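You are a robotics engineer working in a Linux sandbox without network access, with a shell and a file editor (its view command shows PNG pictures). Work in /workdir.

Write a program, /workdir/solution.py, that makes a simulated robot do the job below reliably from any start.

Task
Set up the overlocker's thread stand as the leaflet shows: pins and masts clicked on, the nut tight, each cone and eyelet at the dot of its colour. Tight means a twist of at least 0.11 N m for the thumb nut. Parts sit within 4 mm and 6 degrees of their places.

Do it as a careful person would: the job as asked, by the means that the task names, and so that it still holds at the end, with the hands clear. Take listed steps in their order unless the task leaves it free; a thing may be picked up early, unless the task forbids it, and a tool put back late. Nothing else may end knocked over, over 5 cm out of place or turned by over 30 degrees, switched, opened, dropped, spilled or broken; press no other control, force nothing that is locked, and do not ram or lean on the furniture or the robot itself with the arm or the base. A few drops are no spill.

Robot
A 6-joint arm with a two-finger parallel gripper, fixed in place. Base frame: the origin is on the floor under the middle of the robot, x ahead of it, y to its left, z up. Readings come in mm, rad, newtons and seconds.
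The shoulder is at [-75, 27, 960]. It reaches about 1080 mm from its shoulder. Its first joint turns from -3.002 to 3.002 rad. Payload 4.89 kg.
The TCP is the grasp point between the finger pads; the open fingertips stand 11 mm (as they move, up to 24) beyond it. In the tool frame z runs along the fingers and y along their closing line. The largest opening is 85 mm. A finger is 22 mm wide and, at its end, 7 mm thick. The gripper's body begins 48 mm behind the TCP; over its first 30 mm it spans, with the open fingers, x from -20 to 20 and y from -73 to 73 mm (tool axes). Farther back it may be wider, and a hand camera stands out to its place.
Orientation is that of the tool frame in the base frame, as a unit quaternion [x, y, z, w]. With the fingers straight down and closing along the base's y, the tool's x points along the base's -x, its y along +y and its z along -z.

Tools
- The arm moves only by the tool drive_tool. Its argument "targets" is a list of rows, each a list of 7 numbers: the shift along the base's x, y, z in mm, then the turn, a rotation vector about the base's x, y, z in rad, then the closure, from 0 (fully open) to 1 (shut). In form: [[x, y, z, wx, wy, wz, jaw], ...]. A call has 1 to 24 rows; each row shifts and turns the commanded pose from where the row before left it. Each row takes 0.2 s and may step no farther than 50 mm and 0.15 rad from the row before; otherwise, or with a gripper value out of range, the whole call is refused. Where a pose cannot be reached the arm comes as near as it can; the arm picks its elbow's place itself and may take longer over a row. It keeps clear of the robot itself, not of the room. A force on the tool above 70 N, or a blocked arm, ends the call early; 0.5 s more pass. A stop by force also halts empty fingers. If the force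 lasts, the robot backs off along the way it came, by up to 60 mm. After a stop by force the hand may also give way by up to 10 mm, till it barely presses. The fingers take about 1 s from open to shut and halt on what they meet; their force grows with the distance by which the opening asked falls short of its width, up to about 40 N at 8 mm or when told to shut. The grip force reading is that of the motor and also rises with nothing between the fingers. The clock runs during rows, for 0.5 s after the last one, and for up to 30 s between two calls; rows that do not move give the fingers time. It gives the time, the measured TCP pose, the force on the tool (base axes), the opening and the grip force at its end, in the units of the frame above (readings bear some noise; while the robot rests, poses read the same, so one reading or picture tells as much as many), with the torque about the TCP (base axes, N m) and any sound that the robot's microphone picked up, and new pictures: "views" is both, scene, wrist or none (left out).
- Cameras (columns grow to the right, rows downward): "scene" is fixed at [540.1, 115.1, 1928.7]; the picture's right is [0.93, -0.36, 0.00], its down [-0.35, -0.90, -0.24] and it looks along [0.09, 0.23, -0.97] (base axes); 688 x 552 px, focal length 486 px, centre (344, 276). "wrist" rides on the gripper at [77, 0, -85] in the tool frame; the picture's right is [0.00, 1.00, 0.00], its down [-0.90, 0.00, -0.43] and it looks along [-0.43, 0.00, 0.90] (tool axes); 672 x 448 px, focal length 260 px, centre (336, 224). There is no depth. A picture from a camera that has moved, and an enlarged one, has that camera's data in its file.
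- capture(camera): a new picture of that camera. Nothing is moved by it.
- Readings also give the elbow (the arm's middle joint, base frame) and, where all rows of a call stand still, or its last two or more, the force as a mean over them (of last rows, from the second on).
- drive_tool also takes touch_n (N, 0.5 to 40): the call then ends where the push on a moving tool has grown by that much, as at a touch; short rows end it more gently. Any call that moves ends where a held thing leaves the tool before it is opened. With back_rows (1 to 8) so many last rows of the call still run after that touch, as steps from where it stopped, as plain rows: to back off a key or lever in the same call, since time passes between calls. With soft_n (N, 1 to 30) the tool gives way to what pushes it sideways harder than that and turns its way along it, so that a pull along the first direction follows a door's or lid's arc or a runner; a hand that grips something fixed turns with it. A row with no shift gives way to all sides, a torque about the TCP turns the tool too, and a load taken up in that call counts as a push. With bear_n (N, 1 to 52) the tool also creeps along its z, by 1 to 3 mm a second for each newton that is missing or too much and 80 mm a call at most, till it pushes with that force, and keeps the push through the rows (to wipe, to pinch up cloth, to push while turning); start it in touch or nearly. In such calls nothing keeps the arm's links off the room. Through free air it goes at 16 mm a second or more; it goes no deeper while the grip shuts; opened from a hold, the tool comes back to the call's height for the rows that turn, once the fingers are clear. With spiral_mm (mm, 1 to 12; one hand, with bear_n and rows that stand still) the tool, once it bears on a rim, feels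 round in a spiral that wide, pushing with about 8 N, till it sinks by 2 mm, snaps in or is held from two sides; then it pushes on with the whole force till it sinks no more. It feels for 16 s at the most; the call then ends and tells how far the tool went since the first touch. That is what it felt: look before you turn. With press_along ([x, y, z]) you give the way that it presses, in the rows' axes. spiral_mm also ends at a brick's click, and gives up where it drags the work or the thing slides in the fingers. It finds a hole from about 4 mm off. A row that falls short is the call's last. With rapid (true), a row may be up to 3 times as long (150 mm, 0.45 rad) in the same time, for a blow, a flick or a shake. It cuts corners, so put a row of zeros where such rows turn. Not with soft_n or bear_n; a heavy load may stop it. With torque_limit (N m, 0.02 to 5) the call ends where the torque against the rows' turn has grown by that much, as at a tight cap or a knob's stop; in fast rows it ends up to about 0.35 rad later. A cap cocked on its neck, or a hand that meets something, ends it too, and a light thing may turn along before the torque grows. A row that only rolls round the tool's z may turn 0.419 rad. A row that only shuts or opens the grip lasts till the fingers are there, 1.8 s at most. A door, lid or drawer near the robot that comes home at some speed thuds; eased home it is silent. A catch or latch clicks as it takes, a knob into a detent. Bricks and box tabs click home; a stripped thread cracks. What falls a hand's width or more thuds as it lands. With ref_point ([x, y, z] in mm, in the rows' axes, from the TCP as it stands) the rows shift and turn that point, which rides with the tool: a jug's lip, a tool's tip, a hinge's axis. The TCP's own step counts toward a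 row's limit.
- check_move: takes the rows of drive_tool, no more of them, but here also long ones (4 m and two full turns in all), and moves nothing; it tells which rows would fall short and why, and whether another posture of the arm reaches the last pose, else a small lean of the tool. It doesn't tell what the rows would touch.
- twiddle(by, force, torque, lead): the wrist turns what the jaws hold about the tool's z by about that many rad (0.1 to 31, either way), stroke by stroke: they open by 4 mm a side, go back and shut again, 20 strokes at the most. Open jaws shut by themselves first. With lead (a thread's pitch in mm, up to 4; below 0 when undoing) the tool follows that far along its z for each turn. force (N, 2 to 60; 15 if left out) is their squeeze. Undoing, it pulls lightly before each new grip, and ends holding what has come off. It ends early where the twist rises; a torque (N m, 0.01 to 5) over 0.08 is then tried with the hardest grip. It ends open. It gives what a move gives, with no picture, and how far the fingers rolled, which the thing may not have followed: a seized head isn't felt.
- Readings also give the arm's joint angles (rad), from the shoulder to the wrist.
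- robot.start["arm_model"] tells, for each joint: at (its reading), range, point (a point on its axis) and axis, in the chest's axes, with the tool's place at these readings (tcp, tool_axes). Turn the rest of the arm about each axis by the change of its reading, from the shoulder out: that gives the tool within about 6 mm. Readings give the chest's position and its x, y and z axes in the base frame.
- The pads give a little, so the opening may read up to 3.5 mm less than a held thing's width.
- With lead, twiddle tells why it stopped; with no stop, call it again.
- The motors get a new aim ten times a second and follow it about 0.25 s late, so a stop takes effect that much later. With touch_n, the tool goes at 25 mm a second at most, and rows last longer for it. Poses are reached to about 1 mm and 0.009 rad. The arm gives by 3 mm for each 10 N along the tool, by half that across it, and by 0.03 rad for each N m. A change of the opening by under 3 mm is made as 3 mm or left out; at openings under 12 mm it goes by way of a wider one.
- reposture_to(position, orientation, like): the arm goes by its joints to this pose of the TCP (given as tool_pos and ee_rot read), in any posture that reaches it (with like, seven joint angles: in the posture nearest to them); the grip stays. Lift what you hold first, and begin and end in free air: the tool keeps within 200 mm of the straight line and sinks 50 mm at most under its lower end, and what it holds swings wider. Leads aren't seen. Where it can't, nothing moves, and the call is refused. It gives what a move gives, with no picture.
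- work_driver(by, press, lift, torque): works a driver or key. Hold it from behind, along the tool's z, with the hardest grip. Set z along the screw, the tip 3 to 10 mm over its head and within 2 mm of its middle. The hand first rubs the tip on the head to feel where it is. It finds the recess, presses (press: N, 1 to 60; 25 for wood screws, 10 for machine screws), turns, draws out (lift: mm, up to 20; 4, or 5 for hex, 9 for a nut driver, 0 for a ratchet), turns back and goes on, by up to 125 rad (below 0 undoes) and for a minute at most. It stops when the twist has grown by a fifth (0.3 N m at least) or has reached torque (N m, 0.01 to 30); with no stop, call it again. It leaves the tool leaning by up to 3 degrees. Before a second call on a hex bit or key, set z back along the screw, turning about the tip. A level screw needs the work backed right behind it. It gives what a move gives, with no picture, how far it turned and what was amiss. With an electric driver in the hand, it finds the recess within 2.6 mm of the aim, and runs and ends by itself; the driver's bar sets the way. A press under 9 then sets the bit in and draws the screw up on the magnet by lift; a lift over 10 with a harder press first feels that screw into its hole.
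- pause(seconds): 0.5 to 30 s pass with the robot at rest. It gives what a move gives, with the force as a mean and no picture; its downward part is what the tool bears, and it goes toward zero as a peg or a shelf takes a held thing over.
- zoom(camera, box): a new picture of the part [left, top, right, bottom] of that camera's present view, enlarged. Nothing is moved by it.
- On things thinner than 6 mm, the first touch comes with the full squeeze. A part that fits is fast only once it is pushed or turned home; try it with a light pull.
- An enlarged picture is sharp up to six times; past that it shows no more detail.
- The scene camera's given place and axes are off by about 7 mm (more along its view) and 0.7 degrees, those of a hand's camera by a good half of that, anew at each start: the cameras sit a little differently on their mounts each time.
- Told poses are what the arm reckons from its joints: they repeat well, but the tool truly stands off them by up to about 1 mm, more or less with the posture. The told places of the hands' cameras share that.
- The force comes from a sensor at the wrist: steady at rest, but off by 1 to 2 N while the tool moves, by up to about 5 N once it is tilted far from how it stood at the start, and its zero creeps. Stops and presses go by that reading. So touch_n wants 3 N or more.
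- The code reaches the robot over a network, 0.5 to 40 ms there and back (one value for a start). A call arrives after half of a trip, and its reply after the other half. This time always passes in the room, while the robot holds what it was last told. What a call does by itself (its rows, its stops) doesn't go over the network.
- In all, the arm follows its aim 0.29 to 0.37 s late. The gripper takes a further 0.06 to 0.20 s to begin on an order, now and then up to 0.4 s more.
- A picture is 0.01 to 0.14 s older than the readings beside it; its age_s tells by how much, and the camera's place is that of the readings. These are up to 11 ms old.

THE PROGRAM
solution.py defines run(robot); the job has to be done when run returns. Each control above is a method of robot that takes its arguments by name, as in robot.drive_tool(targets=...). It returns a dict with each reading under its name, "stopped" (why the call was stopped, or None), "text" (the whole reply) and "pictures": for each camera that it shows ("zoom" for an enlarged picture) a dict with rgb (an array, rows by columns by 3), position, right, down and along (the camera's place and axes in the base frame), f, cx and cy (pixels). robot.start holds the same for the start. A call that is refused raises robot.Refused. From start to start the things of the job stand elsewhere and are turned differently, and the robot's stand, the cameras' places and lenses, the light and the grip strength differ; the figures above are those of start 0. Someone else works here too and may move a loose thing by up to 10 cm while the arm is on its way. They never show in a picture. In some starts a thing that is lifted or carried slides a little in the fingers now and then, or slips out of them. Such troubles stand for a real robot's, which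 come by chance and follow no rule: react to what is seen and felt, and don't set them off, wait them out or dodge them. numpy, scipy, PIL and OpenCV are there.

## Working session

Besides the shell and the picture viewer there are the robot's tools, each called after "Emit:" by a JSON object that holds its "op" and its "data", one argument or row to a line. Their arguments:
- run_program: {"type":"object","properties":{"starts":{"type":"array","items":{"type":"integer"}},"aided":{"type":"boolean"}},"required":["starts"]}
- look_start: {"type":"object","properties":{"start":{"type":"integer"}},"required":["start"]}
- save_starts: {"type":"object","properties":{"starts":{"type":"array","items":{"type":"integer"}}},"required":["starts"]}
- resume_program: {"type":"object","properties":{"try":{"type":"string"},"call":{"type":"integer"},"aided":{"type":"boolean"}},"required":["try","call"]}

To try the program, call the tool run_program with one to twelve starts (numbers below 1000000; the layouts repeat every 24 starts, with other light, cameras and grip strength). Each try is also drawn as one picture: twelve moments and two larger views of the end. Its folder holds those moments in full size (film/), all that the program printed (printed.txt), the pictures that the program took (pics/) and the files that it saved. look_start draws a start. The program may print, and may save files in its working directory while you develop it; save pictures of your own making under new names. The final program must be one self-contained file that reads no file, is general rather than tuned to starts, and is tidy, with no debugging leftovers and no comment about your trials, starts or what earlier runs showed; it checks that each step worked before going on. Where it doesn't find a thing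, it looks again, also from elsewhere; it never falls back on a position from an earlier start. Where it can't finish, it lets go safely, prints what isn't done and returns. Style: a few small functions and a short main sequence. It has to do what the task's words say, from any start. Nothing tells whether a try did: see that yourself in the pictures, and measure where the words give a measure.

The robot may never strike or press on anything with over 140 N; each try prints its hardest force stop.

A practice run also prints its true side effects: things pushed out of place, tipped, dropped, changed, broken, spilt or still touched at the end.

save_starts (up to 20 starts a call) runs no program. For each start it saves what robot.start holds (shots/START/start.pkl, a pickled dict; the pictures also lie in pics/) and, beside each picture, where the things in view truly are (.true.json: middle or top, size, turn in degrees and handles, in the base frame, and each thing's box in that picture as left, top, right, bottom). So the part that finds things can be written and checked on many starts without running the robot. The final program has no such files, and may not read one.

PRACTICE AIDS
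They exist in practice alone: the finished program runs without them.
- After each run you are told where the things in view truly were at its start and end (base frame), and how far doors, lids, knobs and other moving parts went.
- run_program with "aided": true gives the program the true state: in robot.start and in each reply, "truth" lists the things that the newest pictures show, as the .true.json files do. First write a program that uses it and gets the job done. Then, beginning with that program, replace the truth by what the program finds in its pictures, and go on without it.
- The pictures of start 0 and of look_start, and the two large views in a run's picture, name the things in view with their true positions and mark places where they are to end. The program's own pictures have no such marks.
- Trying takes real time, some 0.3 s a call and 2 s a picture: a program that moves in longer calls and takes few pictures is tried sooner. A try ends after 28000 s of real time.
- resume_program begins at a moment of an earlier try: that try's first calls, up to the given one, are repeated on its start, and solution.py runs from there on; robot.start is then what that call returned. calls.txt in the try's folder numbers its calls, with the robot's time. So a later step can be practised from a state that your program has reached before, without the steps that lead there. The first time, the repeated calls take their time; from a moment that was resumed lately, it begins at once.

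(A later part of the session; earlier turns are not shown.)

```bash
cd /workdir && ls -la . src dev bak runs | head -150 && wc -l src/*.py
```

```text
.:
total 120
drwxr-xr-x  9 agent agent  4096 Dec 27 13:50 .
drwxr-xr-x 22 root  root   4096 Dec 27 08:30 ..
drwxr-xr-x  3 agent agent  4096 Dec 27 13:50 bak
-rw-r--r--  1 agent agent   961 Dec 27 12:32 build.py
drwxr-xr-x  2 agent agent  4096 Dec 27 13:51 dev
drwxr-xr-x  2 agent agent  4096 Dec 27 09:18 pics
drwxr-xr-x 37 agent agent  4096 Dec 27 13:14 runs
drwxr-xr-x 14 agent agent  4096 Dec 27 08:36 shots
-rw-r--r--  1 agent agent 80498 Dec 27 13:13 solution.py
drwxr-xr-x  2 agent agent  4096 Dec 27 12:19 src
drwxr-xr-x  3 agent agent  4096 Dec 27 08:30 start0

bak:
total 12
drwxr-xr-x 3 agent agent 4096 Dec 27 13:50 .
drwxr-xr-x 9 agent agent 4096 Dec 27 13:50 ..
drwxr-xr-x 2 agent agent 4096 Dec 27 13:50 src_025

dev:
total 304
drwxr-xr-x 2 agent agent  4096 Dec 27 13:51 .
drwxr-xr-x 9 agent agent  4096 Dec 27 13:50 ..
-rw-r--r-- 1 agent agent   232 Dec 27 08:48 cal0.npy
-rw-r--r-- 1 agent agent  2917 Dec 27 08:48 cal0.py
-rw-r--r-- 1 agent agent  2684 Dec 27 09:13 col.py
-rw-r--r-- 1 agent agent  1832 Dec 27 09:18 col2.py
-rw-r--r-- 1 agent agent  3040 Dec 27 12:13 dims.py
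-rw-r--r-- 1 agent agent  2074 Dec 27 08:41 e1.py
-rw-r--r-- 1 agent agent  1563 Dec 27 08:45 e2.py
-rw-r--r-- 1 agent agent  4024 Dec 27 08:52 e3.py
-rw-r--r-- 1 agent agent   994 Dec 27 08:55 e4.py
-rw-r--r-- 1 agent agent  1270 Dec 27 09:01 e5.py
-rw-r--r-- 1 agent agent  3790 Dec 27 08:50 geo0.py
-rw-r--r-- 1 agent agent  2356 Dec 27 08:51 geo1.py
-rw-r--r-- 1 agent agent 18321 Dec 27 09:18 gt7.pkl
-rw-r--r-- 1 agent agent   869 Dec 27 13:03 holds.py
-rw-r--r-- 1 agent agent  1094 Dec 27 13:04 holds2.py
-rw-r--r-- 1 agent agent  3461 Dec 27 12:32 hooks.py
-rw-r--r-- 1 agent agent  3703 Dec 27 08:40 kin0.py
-rw-r--r-- 1 agent agent  2503 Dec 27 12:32 lib.py
-rw-r--r-- 1 agent agent   578 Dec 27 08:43 mont.py
-rw-r--r-- 1 agent agent 88685 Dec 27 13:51 room1.pkl
-rw-r--r-- 1 agent agent 88861 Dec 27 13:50 room3.pkl
-rw-r--r-- 1 agent agent   498 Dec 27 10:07 sub.py
-rw-r--r-- 1 agent agent  1101 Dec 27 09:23 t2.py
-rw-r--r-- 1 agent agent   325 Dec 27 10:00 t3.py
-rw-r--r-- 1 agent agent  3638 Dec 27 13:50 tp.py
-rw-r--r-- 1 agent agent  2041 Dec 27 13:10 ts.py
-rw-r--r-- 1 agent agent  2289 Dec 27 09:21 tv.py
-rw-r--r-- 1 agent agent   965 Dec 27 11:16 x1.py

runs:
total 148
drwxr-xr-x 37 agent agent 4096 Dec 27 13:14 .
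drwxr-xr-x  9 agent agent 4096 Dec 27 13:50 ..
drwxr-xr-x  4 agent agent 4096 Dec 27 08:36 002_start0
drwxr-xr-x  4 agent agent 4096 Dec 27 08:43 003_start0
drwxr-xr-x  4 agent agent 4096 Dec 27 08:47 004_start0
drwxr-xr-x  4 agent agent 4096 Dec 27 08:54 005_start0
drwxr-xr-x  4 agent agent 4096 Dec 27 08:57 006_start0
drwxr-xr-x  4 agent agent 4096 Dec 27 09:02 007_start1
drwxr-xr-x  4 agent agent 4096 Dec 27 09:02 007_start11
drwxr-xr-x  4 agent agent 4096 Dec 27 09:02 007_start2
drwxr-xr-x  4 agent agent 4096 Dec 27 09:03 007_start3
drwxr-xr-x  4 agent agent 4096 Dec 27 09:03 007_start8
drwxr-xr-x  4 agent agent 4096 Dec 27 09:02 007_start9
drwxr-xr-x  4 agent agent 4096 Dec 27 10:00 008_start0
drwxr-xr-x  4 agent agent 4096 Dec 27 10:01 009_start0
drwxr-xr-x  4 agent agent 4096 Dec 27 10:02 010_start0
drwxr-xr-x  4 agent agent 4096 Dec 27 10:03 011_start0
drwxr-xr-x  4 agent agent 4096 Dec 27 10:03 011_start5
drwxr-xr-x  4 agent agent 4096 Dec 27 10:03 011_start7
drwxr-xr-x  4 agent agent 4096 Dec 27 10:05 012_start0
drwxr-xr-x  4 agent agent 4096 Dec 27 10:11 013_start0
drwxr-xr-x  4 agent agent 4096 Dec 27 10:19 014_start0
drwxr-xr-x  4 agent agent 4096 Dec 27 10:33 015_start0
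drwxr-xr-x  4 agent agent 4096 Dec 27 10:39 016_start0
drwxr-xr-x  4 agent agent 4096 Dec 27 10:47 017_start0
drwxr-xr-x  3 agent agent 4096 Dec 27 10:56 018_start0
drwxr-xr-x  4 agent agent 4096 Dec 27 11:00 019_start0
drwxr-xr-x  4 agent agent 4096 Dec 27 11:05 020_start0
drwxr-xr-x  4 agent agent 4096 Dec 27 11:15 021_start0
drwxr-xr-x  4 agent agent 4096 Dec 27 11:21 022_start0
drwxr-xr-x  4 agent agent 4096 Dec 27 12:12 023_start0
drwxr-xr-x  4 agent agent 4096 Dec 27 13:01 024_start1
drwxr-xr-x  4 agent agent 4096 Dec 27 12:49 024_start7
drwxr-xr-x  4 agent agent 4096 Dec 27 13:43 025_start1
drwxr-xr-x  4 agent agent 4096 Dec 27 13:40 025_start3
drwxr-xr-x  4 agent agent 4096 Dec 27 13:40 025_start6
drwxr-xr-x  4 agent agent 4096 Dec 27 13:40 025_start7

src:
total 100
drwxr-xr-x 2 agent agent  4096 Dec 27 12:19 .
drwxr-xr-x 9 agent agent  4096 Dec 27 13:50 ..
-rw-r--r-- 1 agent agent 12705 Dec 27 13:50 a_core.py
-rw-r--r-- 1 agent agent 16294 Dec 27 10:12 b_vision.py
-rw-r--r-- 1 agent agent  5824 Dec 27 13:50 c_room.py
-rw-r--r-- 1 agent agent 17055 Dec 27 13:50 d_plan.py
-rw-r--r-- 1 agent agent  5416 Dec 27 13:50 e_arm.py
-rw-r--r-- 1 agent agent 23227 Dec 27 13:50 f_job.py
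  305 src/a_core.py
  315 src/b_vision.py
  106 src/c_room.py
  315 src/d_plan.py
  119 src/e_arm.py
  469 src/f_job.py
 1629 total
```

```bash
cd /workdir && cat src/a_core.py src/b_vision.py
```

```text
"""Assembles the overlocker's thread stand in the order of its leaflet.

Lengths are in mm and angles in rad; poses are 4 x 4 matrices in the robot's base frame.
"""
from contextlib import suppress
from dataclasses import dataclass, field, replace
from functools import cache, cached_property, partial
from heapq import heappop, heappush
from itertools import pairwise, product

import cv2
import numpy as np
from scipy.ndimage import minimum_filter1d
from scipy.optimize import least_squares
from scipy.spatial import cKDTree
from scipy.spatial.transform import Rotation

# ---------------------------------------------------------------- geometry

EX, EY, UP = np.eye(3)
DEG = np.pi / 180


class Setback(Exception):
    """A step did not work out and has to be taken up again."""


def dot(a, b):
    return np.einsum("...k,...k", a, b)


def cross(a, b):
    return a[..., [1, 2, 0]] * b[..., [2, 0, 1]] - a[..., [2, 0, 1]] * b[..., [1, 2, 0]]


def norm(v):
    return np.sqrt(dot(v, v))


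def unit(v):
    return v / np.maximum(norm(v), 1e-9)[..., None]


def frame(position, axes=np.eye(3)):
    position = np.asarray(position, float)
    pose = np.zeros(np.broadcast_shapes(position.shape[:-1], axes.shape[:-2]) + (4, 4))
    pose[..., :3, :3], pose[..., :3, 3], pose[..., 3, 3] = axes, position, 1
    return pose


def turn(axis, angle=1.0):
    return frame([0, 0, 0], Rotation.from_rotvec(np.multiply.outer(angle, axis)).as_matrix())


def twist(step):
    """The pose for a shift and a rotation vector, given as six numbers."""
    step = np.asarray(step, float)
    return frame(step[..., :3], Rotation.from_rotvec(step[..., 3:]).as_matrix())


def apply(pose, points):
    return points @ np.swapaxes(pose[..., :3, :3], -1, -2) + pose[..., None, :3, 3]


def between(start, goal):
    """The shift and rotation vector, in base axes, that take one pose to another."""
    spin = Rotation.from_matrix(goal[:3, :3] @ start[:3, :3].T).as_rotvec()
    return np.r_[goal[:3, 3] - start[:3, 3], spin]


def raised(pose, height):
    return frame(np.multiply.outer(height, UP)) @ pose


def segment_distance(points, a, b):
    along = np.clip(dot(points - a, b - a) / dot(b - a, b - a), 0, 1)
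    return norm(points - a - along[..., None] * (b - a))


inv = np.linalg.inv

# ---------------------------------------------------------------- the robot

SHOULDER = np.array([60.0, 0.0, 960.0])
UPPER_ARM, FOREARM, SIDESTEP, WRIST, HAND = 425.0, 392.0, 134.0, 100.0, 242.1
JOINT_LOW = np.array([-1.9, -0.12, 0.15, 0.4, 0.3, -2.95])
JOINT_HIGH = np.array([1.75, 1.9, 2.7, 4.5, 2.84, 2.95])
CAMERA = frame([77, 0, -85]) @ turn(EY, -25.45 * DEG) @ turn(UP, 90 * DEG)
FULL_OPENING = 85.0
FARTHEST = 1070.0   # from the shoulder, for a thing on the table


def skeleton(joints):
    """The elbow, the three wrist joints and the tool's pose at these joint angles."""
    swivel, shoulder, elbow, pitch, lean, roll = np.moveaxis(joints, -1, 0)[..., None]
    out = np.cos(swivel) * EX + np.sin(swivel) * EY
    left = cross(UP, out)
    bend = SHOULDER + UPPER_ARM * (np.sin(shoulder) * out + np.cos(shoulder) * UP)
    first = bend + FOREARM * (np.sin(shoulder + elbow) * out + np.cos(shoulder + elbow) * UP)
    link = np.cos(pitch - shoulder - elbow) * out + np.sin(pitch - shoulder - elbow) * UP
    z = np.sin(lean) * cross(left, link) + np.cos(lean) * left
    x = -np.cos(roll) * link - np.sin(roll) * cross(z, link)
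    second = first + SIDESTEP * left
    third = second + WRIST * link
    return bend, first, second, third, frame(third + HAND * z, np.stack([x, cross(z, x), z], -1))


def joints_for(pose):
    """Joint angles, elbow up, for tool poses; out of reach, the elbow comes out straight."""
    x, z = pose[..., :3, 0], pose[..., :3, 2]
    wrist = pose[..., :3, 3] - HAND * z - SHOULDER
    swivel = np.arctan2(wrist[..., 1], wrist[..., 0])
    swivel = swivel - np.arcsin(np.minimum(SIDESTEP / norm(wrist[..., :2]), 1))
    out = np.stack([np.cos(swivel), np.sin(swivel), 0 * swivel], -1)
    left = cross(UP, out)
    link = unit(cross(z, left))
    ahead, above = dot(wrist - WRIST * link, out), dot(wrist - WRIST * link, UP)
    stretch = (ahead ** 2 + above ** 2 - UPPER_ARM ** 2 - FOREARM ** 2) / (2 * UPPER_ARM * FOREARM)
    elbow = np.arccos(np.clip(stretch, -1, 1))
    shoulder = np.arctan2(ahead, above)
    shoulder = shoulder - np.arctan2(FOREARM * np.sin(elbow), UPPER_ARM + FOREARM * np.cos(elbow))
    pitch = shoulder + elbow + np.arctan2(link[..., 2], dot(link, out))
    lean = np.arccos(np.clip(dot(z, left), -1, 1))
    roll = np.arctan2(-dot(x, cross(z, link)), -dot(x, link))
    return np.stack([swivel, shoulder, elbow, pitch, lean, roll], -1)


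def fingertip(opening):
    """How far the fingertips stand beyond the TCP; their linkage swings them forward as they shut."""
    return np.sqrt(57.15 ** 2 - (opening / 2 - 5.2) ** 2) - 32.8


@cache
def hand_boxes(opening):
    """Lower and upper corners, in the tool frame, of the fingers, the palm and what is fixed to it."""
    y, z = opening / 2, fingertip(opening)
    finger = np.array([[[-11, y, z - 38], [11, y + 7, z]],
                       [[-8, y + 7, z - 40], [8, y + 14, z - 6]],
                       [[-19, y, -50], [19, y + 30, z - 39]],
                       [[-15, 30, -92], [15, 63 + y / 4, -36]]])
    rest = np.array([[[-20, -44, -96], [20, 44, -47]],
                     [[35, -13, -122], [95, 13, -80]],
                     [[-54, -20, -117], [-31, 20, -79]]])
    return np.concatenate([finger, np.sort(finger * [1, -1, 1], axis=1), rest])


def box_corners(boxes):
    return boxes[:, list(product((0, 1), repeat=3)), [0, 1, 2]]


# ---------------------------------------------------------------- the parts


@dataclass
class Solid:
    """A convex piece of a part: a lower and an upper outline; a flat mark where the two coincide."""
    colour: str
    rims: np.ndarray

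    @property
    def corners(self):
        return self.rims.reshape(-1, 3)

    def surface(self, spacing=7.0):
        """Points spread over the sides and the top."""
        loop = np.concatenate([self.rims, self.rims[:, :1]], 1)
        run = np.r_[0, np.cumsum(norm(np.diff(loop[0], axis=0)))]
        stops = np.linspace(0, run[-1], int(run[-1] / spacing) + 5)
        low, high = (np.stack([np.interp(stops, run, c) for c in rim.T], 1) for rim in loop)
        middle = self.rims[1].mean(0)
        sides = np.linspace(low, high, int(norm(high - low).max() / spacing) + 2)
        top = np.linspace(high, 0 * high + middle, int(norm(high - middle).min() / (2 * spacing)) + 2)
        return np.concatenate([sides, top]).reshape(-1, 3)


def round_solid(colour, z0, z1, r0, r1=None, x=0.0, y=0.0):
    a = np.linspace(0, 2 * np.pi, 48, endpoint=False)
    return Solid(colour, np.array([np.c_[x + r * np.cos(a), y + r * np.sin(a), 0 * a + z]
                                   for r, z in ((r0, z0), (r1 or r0, z1))]))


def box_solid(colour, z0, z1, length, width=None, y=0.0, bevel=0.6):
    a, b = length / 2, (width or length) / 2
    half = np.array([[a, b - bevel], [a - bevel, b], [bevel - a, b], [-a, b - bevel]])
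    outline = np.r_[half, -half] + [0, y]
    return Solid(colour, np.array([np.c_[outline, np.full(8, z)] for z in (z0, z1)]))


@dataclass(eq=False)
class Part:
    """A kind of part. Its origin is the middle of its foot and its z runs up its axis."""
    name: str
    solids: list
    marks: list = field(default_factory=list)
    sides: int = 0            # ways round in which it fits; 0 for any
    rests: tuple = (0,)       # tilts of its axis, in degrees, at which it stays on the table
    grips: tuple = ()         # height on the axis and width, for each place to hold it by
    depth: float = 0.0        # how far it goes on after it first meets its seat
    push: float = 0.0         # N, to send it home
    clicks: bool = False
    lean: float = 60.0        # degrees that the tool may lean while it is put on
    slides: tuple = (0,)      # how far over its seat it may be let go, where the hand has no room lower down

    @cached_property
    def points(self):
        return np.concatenate([solid.surface() for solid in self.solids])

    @cached_property
    def boxes(self):
        return np.array([[solid.corners.min(0), solid.corners.max(0)] for solid in self.solids])

    @cached_property
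    def middle(self):
        return UP * self.points[:, 2].max() / 2

    @cached_property
    def radius(self):
        return norm(self.points - self.middle).max()

    def resting(self, tilt, level):
        """Its pose at rest on a level, with its middle over the origin."""
        pose = turn(EY, tilt * DEG) @ frame(-self.middle)
        return raised(pose, level - apply(pose, self.points)[:, 2].min())

    def spins(self, step=15):
        return turn(UP, np.arange(0, 360, 360 / self.sides if self.sides else step) * DEG)


ROW = {"yellow": -117.0, "green": -39.0, "red": 39.0, "blue": 117.0}
PLATE, STUD_Y, POST_Y, DOT_Y = 12.0, -13.0, 51.0, -61.0

BASE = Part("base", [box_solid("white", 0, PLATE, 330, 149.5, bevel=2), box_solid("metal", PLATE, 32, 14, y=POST_Y)]
            + [round_solid("metal", PLATE, 20, 4, x=x, y=STUD_Y) for x in ROW.values()],
            [round_solid(colour, PLATE, PLATE, 9, x=x, y=DOT_Y) for colour, x in ROW.items()], sides=1)
PIN = Part("spool pin", [round_solid("white", 0, 11, 12), round_solid("white", 11, 12, 12, 11),
                         round_solid("white", 12, 64.5, 4), round_solid("white", 64.5, 66, 4, 2.6)],
           rests=(0, 98.5), grips=((40, 8), (50, 8)), depth=8, push=25, clicks=True)
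HOLDER = Part("cone holder", [round_solid("black", 0, 31.7, 25.3, 21.3)],
              rests=(0, 97, 180), grips=((17, 50),), depth=54, push=8)
MAST = Part("long mast", [box_solid("black", 0, 24, 31.8, bevel=1), box_solid("metal", 24, 125, 12)],
            sides=4, rests=(0, 95.6), grips=((60, 12), (80, 12), (108, 12), (12, 32)), depth=20, push=28, clicks=True)
EXTENSION = Part("mast extension", [box_solid("black", 0, 25, 26, bevel=1), box_solid("metal", 25, 83, 12),
                                    box_solid("black", 83, 89, 22), box_solid("metal", 89, 100, 11.6),
                                    round_solid("metal", 100, 112, 2.9)],
                 sides=4, rests=(0, 91.8), grips=((46, 12),), depth=22, push=28, clicks=True)
BAR = Part("guide bar", [box_solid("white", 0, 12, 256, 21.8)]
           + [round_solid(colour, 0, 11.5, 9, x=x, y=-17) for colour, x in ROW.items()],
           [round_solid(colour, 12, 12, 6.6, x=x) for colour, x in ROW.items()]
           + [box_solid("hole", 12, 12, 12.5, bevel=0.1)], sides=1, grips=((6, 22),), depth=11, push=8)
NUT = Part("thumb nut", [round_solid("black", 0, 15.6, 12.4)], rests=(0, 90), grips=((9, 26),), depth=11, push=6, lean=0)
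CONES = {colour: Part(f"{colour} cone",
                      [round_solid(colour, 14, 97.5, 31.3, 21.5), round_solid(colour, 97.5, 99.5, 21.5, 17.5),
                       round_solid("card", 0, 14, 32, 30.8), round_solid("card", 99.5, 109.5, 17.25, 16.25)],
                      rests=(0, 96.7), grips=((90, 48), (70, 53), (104, 45)), depth=66, push=6,
                      slides=(0, 12, 24)) for colour in ROW}


@dataclass(eq=False)
class Seat:
    """The place of a part on the finished stand, in the base's frame."""
    part: Part
    place: tuple
    covered: bool = False   # by the guide bar, so that the part has to come in from a side


LEAFLET = [[Seat(PIN, (x, STUD_Y, PLATE)) for x in ROW.values()],
           [Seat(HOLDER, (x, STUD_Y, 24)) for x in ROW.values()],
           [Seat(MAST, (0, POST_Y, PLATE))],
           [Seat(EXTENSION, (0, POST_Y, 115))],
           [Seat(BAR, (0, POST_Y, 204))],
           [Seat(NUT, (0, POST_Y, 216))],
           [Seat(CONES[colour], (x, STUD_Y, PLATE), covered=True) for colour, x in ROW.items()]]


@dataclass(eq=False)
class Thing:
    """One part in the room."""
    part: Part
    pose: np.ndarray = None   # as last seen; None while it is lost
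    seat: Seat = None         # where it has been put on
    fast: bool = True         # false for a nut that would not come tight
    setbacks: int = 0

    @property
    def points(self):
        return apply(self.pose, self.part.points)

    @property
    def shapes(self):
        return [apply(self.pose, solid.corners) for solid in self.part.solids]

    @property
    def middle(self):
        return apply(self.pose, self.part.middle)[0]

    @property
    def upright(self):
        return self.pose[2, 2] > 0.9

    @property
    def tilt(self):
        """The tilt at which it rests."""
        return min(self.part.rests, key=lambda tilt: abs(np.cos(tilt * DEG) - self.pose[2, 2]))


# ---------------------------------------------------------------- seeing

# Mean and spread of (brightness, red over blue, green over both), as logarithms and against the wood.
COLOURS = {"wood": ((-0.1, 0.005, 0.0), (0.22, 0.035, 0.018)),
           "white": ((0.08, -0.2, -0.03), (0.25, 0.06, 0.02)),
           "black": ((-0.95, -0.22, -0.04), (0.4, 0.11, 0.035)),
           "red": ((-0.7, 0.75, -0.48), (0.4, 0.25, 0.13)),
           "green": ((-0.8, -0.38, 0.48), (0.4, 0.15, 0.12)),
           "blue": ((-0.7, -1.05, -0.13), (0.4, 0.25, 0.06)),
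           "yellow": ((-0.4, 1.05, 0.42), (0.4, 0.3, 0.12)),
           "other": ((-0.4, 0.3, 0.0), (0.7, 0.6, 0.3))}
RECOGNISED, GONE = 0.6, 0.47
USUAL_TABLE_HEIGHT, CLUTTER_HEIGHT = 740.0, 300.0


def blurred(image, sigma):
    return cv2.GaussianBlur(np.float32(image), (0, 0), sigma)


def grown(mask, pixels):
    size = 2 * int(round(pixels)) + 1
    return cv2.dilate(mask, cv2.getStructuringElement(cv2.MORPH_ELLIPSE, (size, size)))


def sample(image, pixels):
    x, y = np.moveaxis(pixels.astype(np.float32), -1, 0)
    return cv2.remap(image, x, y, cv2.INTER_LINEAR, borderMode=cv2.BORDER_REPLICATE)


def fill(mask, pixels, value=1):
    hull = cv2.convexHull(np.clip(pixels * 16, -1e6, 1e6).astype(np.int32))
    cv2.fillConvexPoly(mask, hull, value, cv2.LINE_8, 4)


def opposed(rgb):
    red, green, blue = cv2.split(rgb)
    return np.dstack([(red + green + blue) / 3, red - blue, green - (red + blue) / 2])


def colour_features(rgb, blur):
    return opposed(np.log(blurred(rgb, blur) + 4))


def gradients(features, blur):
    """Colour gradients along x and y, scaled so that a faint but true edge measures about 1."""
    return [cv2.Sobel(features * np.float32([1, 2.5, 2.5]), -1, *order, scale=blur * 5) for order in ((1, 0), (0, 1))]


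def edge_directions(gx, gy):
    """Cosine and sine of twice the angle of each edge, fading to nothing where the edge is weak."""
    return np.dstack([dot(gx, gx) - dot(gy, gy), 2 * dot(gx, gy)]) / (dot(gx, gx) + dot(gy, gy) + 1)[..., None]


@dataclass(eq=False)
class View:
    """A picture with its camera, and a mask of the pixels that something hides."""
    rgb: np.ndarray
    hidden: np.ndarray
    pose: np.ndarray
    f: float
    centre: np.ndarray

    @classmethod
    def of(cls, picture):
        axes = np.array([picture[name] for name in ("right", "down", "along")]).T
        return cls(picture["rgb"], np.zeros(picture["rgb"].shape[:2], np.uint8), frame(picture["position"], axes),
                   picture["f"], np.array([picture["cx"], picture["cy"]]) - 0.5)

    @cached_property
    def slopes(self):
        light = blurred(self.rgb, 5).mean(-1, keepdims=True) + 4
        return [slope / light for slope in gradients(opposed(blurred(self.rgb, 0.9)), 0.9)]

    def local(self, points):
        return (points - self.pose[:3, 3]) @ self.pose[:3, :3]

    def project(self, points):
        local = self.local(points)
        return self.f * local[..., :2] / np.maximum(local[..., 2:], 1) + self.centre

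    def shows(self, pixels):
        inside = ((pixels > 3) & (pixels < np.array(self.hidden.shape[::-1]) - 4)).all(-1)
        return inside & (sample(self.hidden, pixels.reshape(-1, *pixels.shape[-2:])) == 0).reshape(inside.shape)

    def scale(self, point):
        """Pixels for each mm at this point."""
        return self.f / max(self.local(point)[2], 30)

    def cast(self, points, level):
        """Where the rays through these points meet a level."""
        rays = points - self.pose[:3, 3]
        return self.pose[:3, 3] + rays * (level - self.pose[2, 3]) / np.minimum(rays[..., 2:], -1e-3)

    def without(self, shapes):
        """The same view, with what these convex shapes cover marked as hidden."""
        cover = np.zeros_like(self.hidden)
        for corners in shapes:
            if self.local(corners)[:, 2].min() > 5:
                fill(cover, self.project(corners))
        return replace(self, hidden=self.hidden | grown(cover, 3))

    def around(self, points, margin):
        pixels, size = self.project(points), np.array(self.hidden.shape[::-1])
        low = np.clip(pixels.min(0) - margin, 0, size - 16).astype(int)
        high = np.clip(pixels.max(0) + margin, low + 16, size).astype(int)
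        window = np.s_[low[1]:high[1], low[0]:high[0]]
        return replace(self, rgb=self.rgb[window], hidden=self.hidden[window], centre=self.centre - low)


def outline(view, part, pose):
    """Visible points of the part's outline (part frame), their normals in the picture and their weights."""
    solids = part.solids[:1 if part is BASE else None]
    cover = np.zeros_like(view.hidden)
    for solid in solids:
        fill(cover, view.project(apply(pose, solid.corners)))
    found = []
    for solid, is_mark in [(s, False) for s in solids] + [(s, True) for s in part.marks]:
        pixels = view.project(apply(pose, solid.corners))
        ring = cv2.convexHull(pixels.astype(np.float32), returnPoints=False)[:, 0]
        ring = np.r_[ring, ring[0]]
        run = np.r_[0, np.cumsum(norm(np.diff(pixels[ring], axis=0)))]
        stops = np.linspace(0, run[-1], min(int(run[-1] / (1.0 if is_mark else 2.5)), 200), endpoint=False)
        points = np.stack([np.interp(stops, run, c) for c in solid.corners[ring].T], 1)
        normals = unit(np.diff(pixels[ring], axis=0))[np.searchsorted(run, stops, "right") - 1, ::-1] * [1, -1]
        pixels = view.project(apply(pose, points))
        good = view.shows(pixels) & (is_mark | (sample(cover, (pixels + 2.5 * normals)[None])[0] == 0))
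        weight = 1.0 if solid.colour in COLOURS and (is_mark or part is not BASE) else 0.4
        found.append((points[good], normals[good], np.full(good.sum(), weight)))
    return [np.concatenate(column) for column in zip(*found)]


def outline_scores(view, part, pose, trials, blur):
    """How well, up to 1, edges in the picture run along the outline at each of the trial poses."""
    points, normals, weights = outline(view, part, pose)
    if len(points) < 15:
        return np.zeros(len(trials))
    directions = edge_directions(*gradients(colour_features(view.rgb, blur), blur))
    wanted = np.c_[normals[:, 0] ** 2 - normals[:, 1] ** 2, 2 * normals.prod(1)] * (weights / weights.sum())[:, None]
    return np.einsum("tpk,pk->t", sample(directions, view.project(apply(trials, points))), wanted)


def edge_matches(view, part, pose, reach):
    """For each outline point, the strongest edge within reach (pixels) along its normal."""
    points, normals, weights = outline(view, part, pose)
    if not len(points):
        return points, normals, normals, weights
    line = view.project(apply(pose, points))[:, None] + normals[:, None] * np.linspace(-reach, reach, 33)[:, None]
    gx, gy = (sample(slope, line) for slope in view.slopes)
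    strength = norm(gx * normals[:, :1, None] + gy * normals[:, 1:, None])
    peaks = (strength / np.maximum(strength.max(1, keepdims=True), 1e-6)) ** 16
    targets = (line * peaks[..., None]).sum(1) / np.maximum(peaks.sum(1), 1e-6)[:, None]
    return points, normals, targets, weights * np.minimum(strength.max(1) / 2, 1)


def misfit(view, pose, matches):
    points, normals, targets, weights = matches
    return dot(view.project(apply(pose, points)) - targets, normals) * weights


def locate(view, part, pose, pivot, spread):
    """Fits the part's outline to the picture and returns the pose and its score.

    The part may shift along and turn about the axes of pivot by up to the six numbers in spread.
    """
    scale = view.scale(apply(pose, part.middle)[0])
    spread = np.array(spread, float)
    free = np.flatnonzero(spread)
    travel = spread * ([1] * 3 + [part.radius] * 3)
    view = view.around(apply(pose, part.points), norm(travel) * scale + 15)
    grid = max(1.0, 1.5 / scale, (np.prod(2 * travel[free]) / 3000) ** (1 / len(free)))
    steps = np.array(list(product(*(np.arange(-n, n + 1) * s / max(n, 1) for s, n in zip(spread, travel // grid)))))

    def moved(step):
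        return pivot @ twist(step) @ inv(pivot) @ pose

    def residuals(values, matches):
        step[free] = values
        return np.r_[misfit(view, moved(step), matches), values / spread[free] * np.sqrt(len(matches[0]) + 1) / 6]

    scores = outline_scores(view, part, pose, moved(steps), max(1.0, 0.4 * grid * scale))
    step = steps[np.argmax(scores - 0.03 * norm(steps[:, free] / spread[free]))]
    for reach in np.maximum(np.array([1.5, 1.0, 0.5]) * grid * scale, 2.2):
        step[free] = least_squares(residuals, step[free], args=(edge_matches(view, part, moved(step), reach),),
                                   loss="cauchy", f_scale=reach / 4, x_scale=spread[free], max_nfev=15).x
    pose = moved(step)
    return pose, outline_scores(view, part, pose, pose[None], max(1.0, 0.35 * scale))[0]


class Ground:
    """A picture laid out on the table's level: each cell's likelihood of each colour, and its edges."""
    CELL = 1.5

    def __init__(self, view, level, low, high, wood):
        self.view, self.level, self.corner = view, level, low[:2]
        columns, rows = ((high - low)[:2] / self.CELL).astype(int)
        places = self.place(np.stack(np.meshgrid(np.arange(columns), np.arange(rows)), -1))
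        pixels = view.project(places)
        self.seen = view.shows(pixels) & (unit(view.pose[:3, 3] - places)[..., 2] > 0.55)
        features = blurred(sample(colour_features(view.rgb, 0.7), pixels), 0.6)
        relative = features - self.wood_field(features, np.float32(wood))
        odds = [np.exp(-dot(off, off) / 2) / np.sqrt(np.prod(spread, dtype=np.float32)) + 1e-12
                for mean, spread in COLOURS.values() for off in [(relative - np.float32(mean)) / np.float32(spread)]]
        self.colours = dict(zip(COLOURS, odds / sum(odds)))
        self.brightness = relative[..., 0]
        self.wood = self.seen & (self.colours["wood"] > 0.5)
        self.edges = edge_directions(*gradients(blurred(features, 0.6), 0.8))
        self.blank(~self.seen)

    def wood_field(self, features, wood):
        """The colour that bare wood has at each cell, under the light that falls there."""
        coarse, seen = features[::8, ::8], self.seen[::8, ::8]
        alike = seen & (abs(coarse - wood)[..., 1:] < (0.09, 0.05)).all(-1)
        local = np.median(coarse[alike], 0) if alike.sum() > 20 else wood
        for _ in range(6):
            bare = (seen & (abs(coarse - local) < (0.35, 0.05, 0.03)).all(-1))[..., None]
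            spread = blurred(np.dstack([coarse * bare, bare]), 4)
            local = (spread[..., :3] + 0.02 * local) / (spread[..., 3:] + 0.02)
        return cv2.resize(local, features.shape[1::-1])

    def place(self, cells):
        return np.concatenate([self.corner + self.CELL * cells, np.full(cells.shape[:-1] + (1,), self.level)], -1)

    def cells(self, points):
        return (self.view.cast(points, self.level)[..., :2] - self.corner) / self.CELL

    def mask(self, shapes, margin=0.0):
        mask = np.zeros(self.seen.shape, np.uint8)
        for corners in shapes:
            fill(mask, self.cells(corners))
        return grown(mask, margin / self.CELL) > 0

    def share_seen(self, thing):
        cells = self.cells(thing.points)
        inside = ((cells > 20) & (cells < np.array(self.seen.shape[::-1]) - 20)).all(1)
        return (inside * sample(np.float32(self.seen), cells[None])[0]).mean()

    def blank(self, mask):
        """Lets these cells speak neither for nor against any part."""
        for likelihood in self.colours.values():
            likelihood[mask] = 0.45
        self.edges[mask], self.seen[mask] = 0, False

    def explain(self, thing):
        """Takes a known thing out of the search; the base's plate then counts as bare ground."""
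        shapes = thing.shapes
        if thing.part is BASE:
            plate = self.mask(shapes[:1], 3) & self.seen
            if plate.any():
                plain = np.exp(-((self.brightness - np.median(self.brightness[plate])) / 0.12) ** 2) * plate
                self.colours["wood"] += self.colours["white"] * plain
                self.colours["white"] *= 1 - plain
            shapes = shapes[1:] + [apply(thing.pose, mark.corners) for mark in BASE.marks]
        self.blank(self.mask(shapes, 2))

    def match(self, part, pose, reach):
        """Slides the part's silhouette up to reach (mm) from a pose; returns the best score and pose."""
        shapes = [(solid.colour, apply(pose, solid.corners)) for solid in part.solids]
        shapes.sort(key=lambda shape: -norm(shape[1].mean(0) - self.view.pose[:3, 3]) * (not part.marks))
        shapes += [(mark.colour, apply(pose, mark.corners)) for mark in part.marks]
        layers = [(colour, self.cells(corners)) for colour, corners in shapes]
        every = np.concatenate([cells for _, cells in layers])
        low, slack = np.floor(every.min(0)).astype(int) - 5, int(reach / self.CELL)
        high = np.ceil(every.max(0)).astype(int) + 5
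        if (low < slack).any() or (high + slack > self.seen.shape[::-1]).any():
            return 0.0, pose
        names = list(dict.fromkeys(colour for colour, _ in layers))
        labels = np.zeros((high - low)[::-1], np.uint8)
        for colour, cells in layers:
            fill(labels, cells - low, names.index(colour) + 1)
        body = np.uint8(labels > 0)
        masks = {name: labels == k + 1 for k, name in enumerate(names) if name in COLOURS}
        masks["wood"] = grown(body, 4) > grown(body, 1)
        gx, gy = (cv2.Sobel(blurred(body, 0.6), -1, *order) for order in ((1, 0), (0, 1)))
        window = np.s_[low[1] - slack:high[1] + slack, low[0] - slack:high[0] + slack]
        edges = np.dstack([gx * gx - gy * gy, 2 * gx * gy]) / ((gx * gx + gy * gy).sum() + 1e-6)
        score = 0.45 * cv2.matchTemplate(self.edges[window], np.float32(edges), cv2.TM_CCORR)
        for name, mask in masks.items():
            template = np.float32(mask / max(mask.sum(), 1))
            score += 0.55 / len(masks) * cv2.matchTemplate(self.colours[name][window], template, cv2.TM_CCORR)
        _, best, _, cell = cv2.minMaxLoc(score)
        return best, frame(np.r_[(np.array(cell) - slack) * self.CELL, 0]) @ pose

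    def follow(self, part, pose, degrees):
        """Like match, but the part may also have turned a little on the table."""
        pivot = frame(apply(pose, part.middle)[0])
        turns = np.linspace(-degrees, degrees, 7) * DEG if part.sides or abs(pose[2, 2]) < 0.9 else [0.0]
        tries = [self.match(part, pivot @ turn(UP, angle) @ inv(pivot) @ pose, 24) for angle in turns]
        return self.match(part, max(tries, key=lambda t: t[0])[1], 5)

    def seeds(self, solid):
        """The middles of those patches, amid wood, that have about the colour and girth of a solid."""
        depth = blurred(cv2.distanceTransform(np.uint8(self.colours[solid.colour] > 0.5), cv2.DIST_L2, 5), 1.5)
        depth, girth = depth * self.CELL, np.ptp(solid.corners[:, 0]) / 2
        peaks = (depth >= grown(depth, 6)) & (depth > 0.3 * girth) & (depth < 1.7 * girth + 4)
        company = cv2.blur(np.where(self.seen, self.colours["wood"], 1), (80, 80))
        return self.place(cv2.connectedComponentsWithStats(np.uint8(peaks & (company > 0.25)))[3][1:])

    def search(self, part, level_at):
        """Scores and poses of the part at rest, the best one for each patch of its colour."""
        anchor = part.marks[2] if part.marks else part.solids[0]
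        found = []
        for seed, tilt in product(self.seeds(anchor), part.rests):
            rest = part.resting(tilt, level_at(seed))
            spot = apply(rest, anchor.corners.mean(0))[0]
            pivot, rest = frame(self.view.cast(seed, spot[2]) * [1, 1, 0]), frame(spot * [-1, -1, 0]) @ rest
            step = 5 if part.marks else 12
            span = 360 if tilt % 180 else 360 / part.sides if part.sides else 1
            trial = cache(lambda yaw: self.match(part, pivot @ turn(UP, yaw * DEG) @ rest, 0.2 * part.radius + 8))
            yaw = max(np.arange(0, span, step), key=lambda yaw: trial(yaw)[0])
            if trial(yaw)[0] > 0.4:
                score, pose = self.follow(part, trial(yaw)[1], step / 2)
                found.append((score - 0.03 * (tilt > 0), pose))
        return found
```

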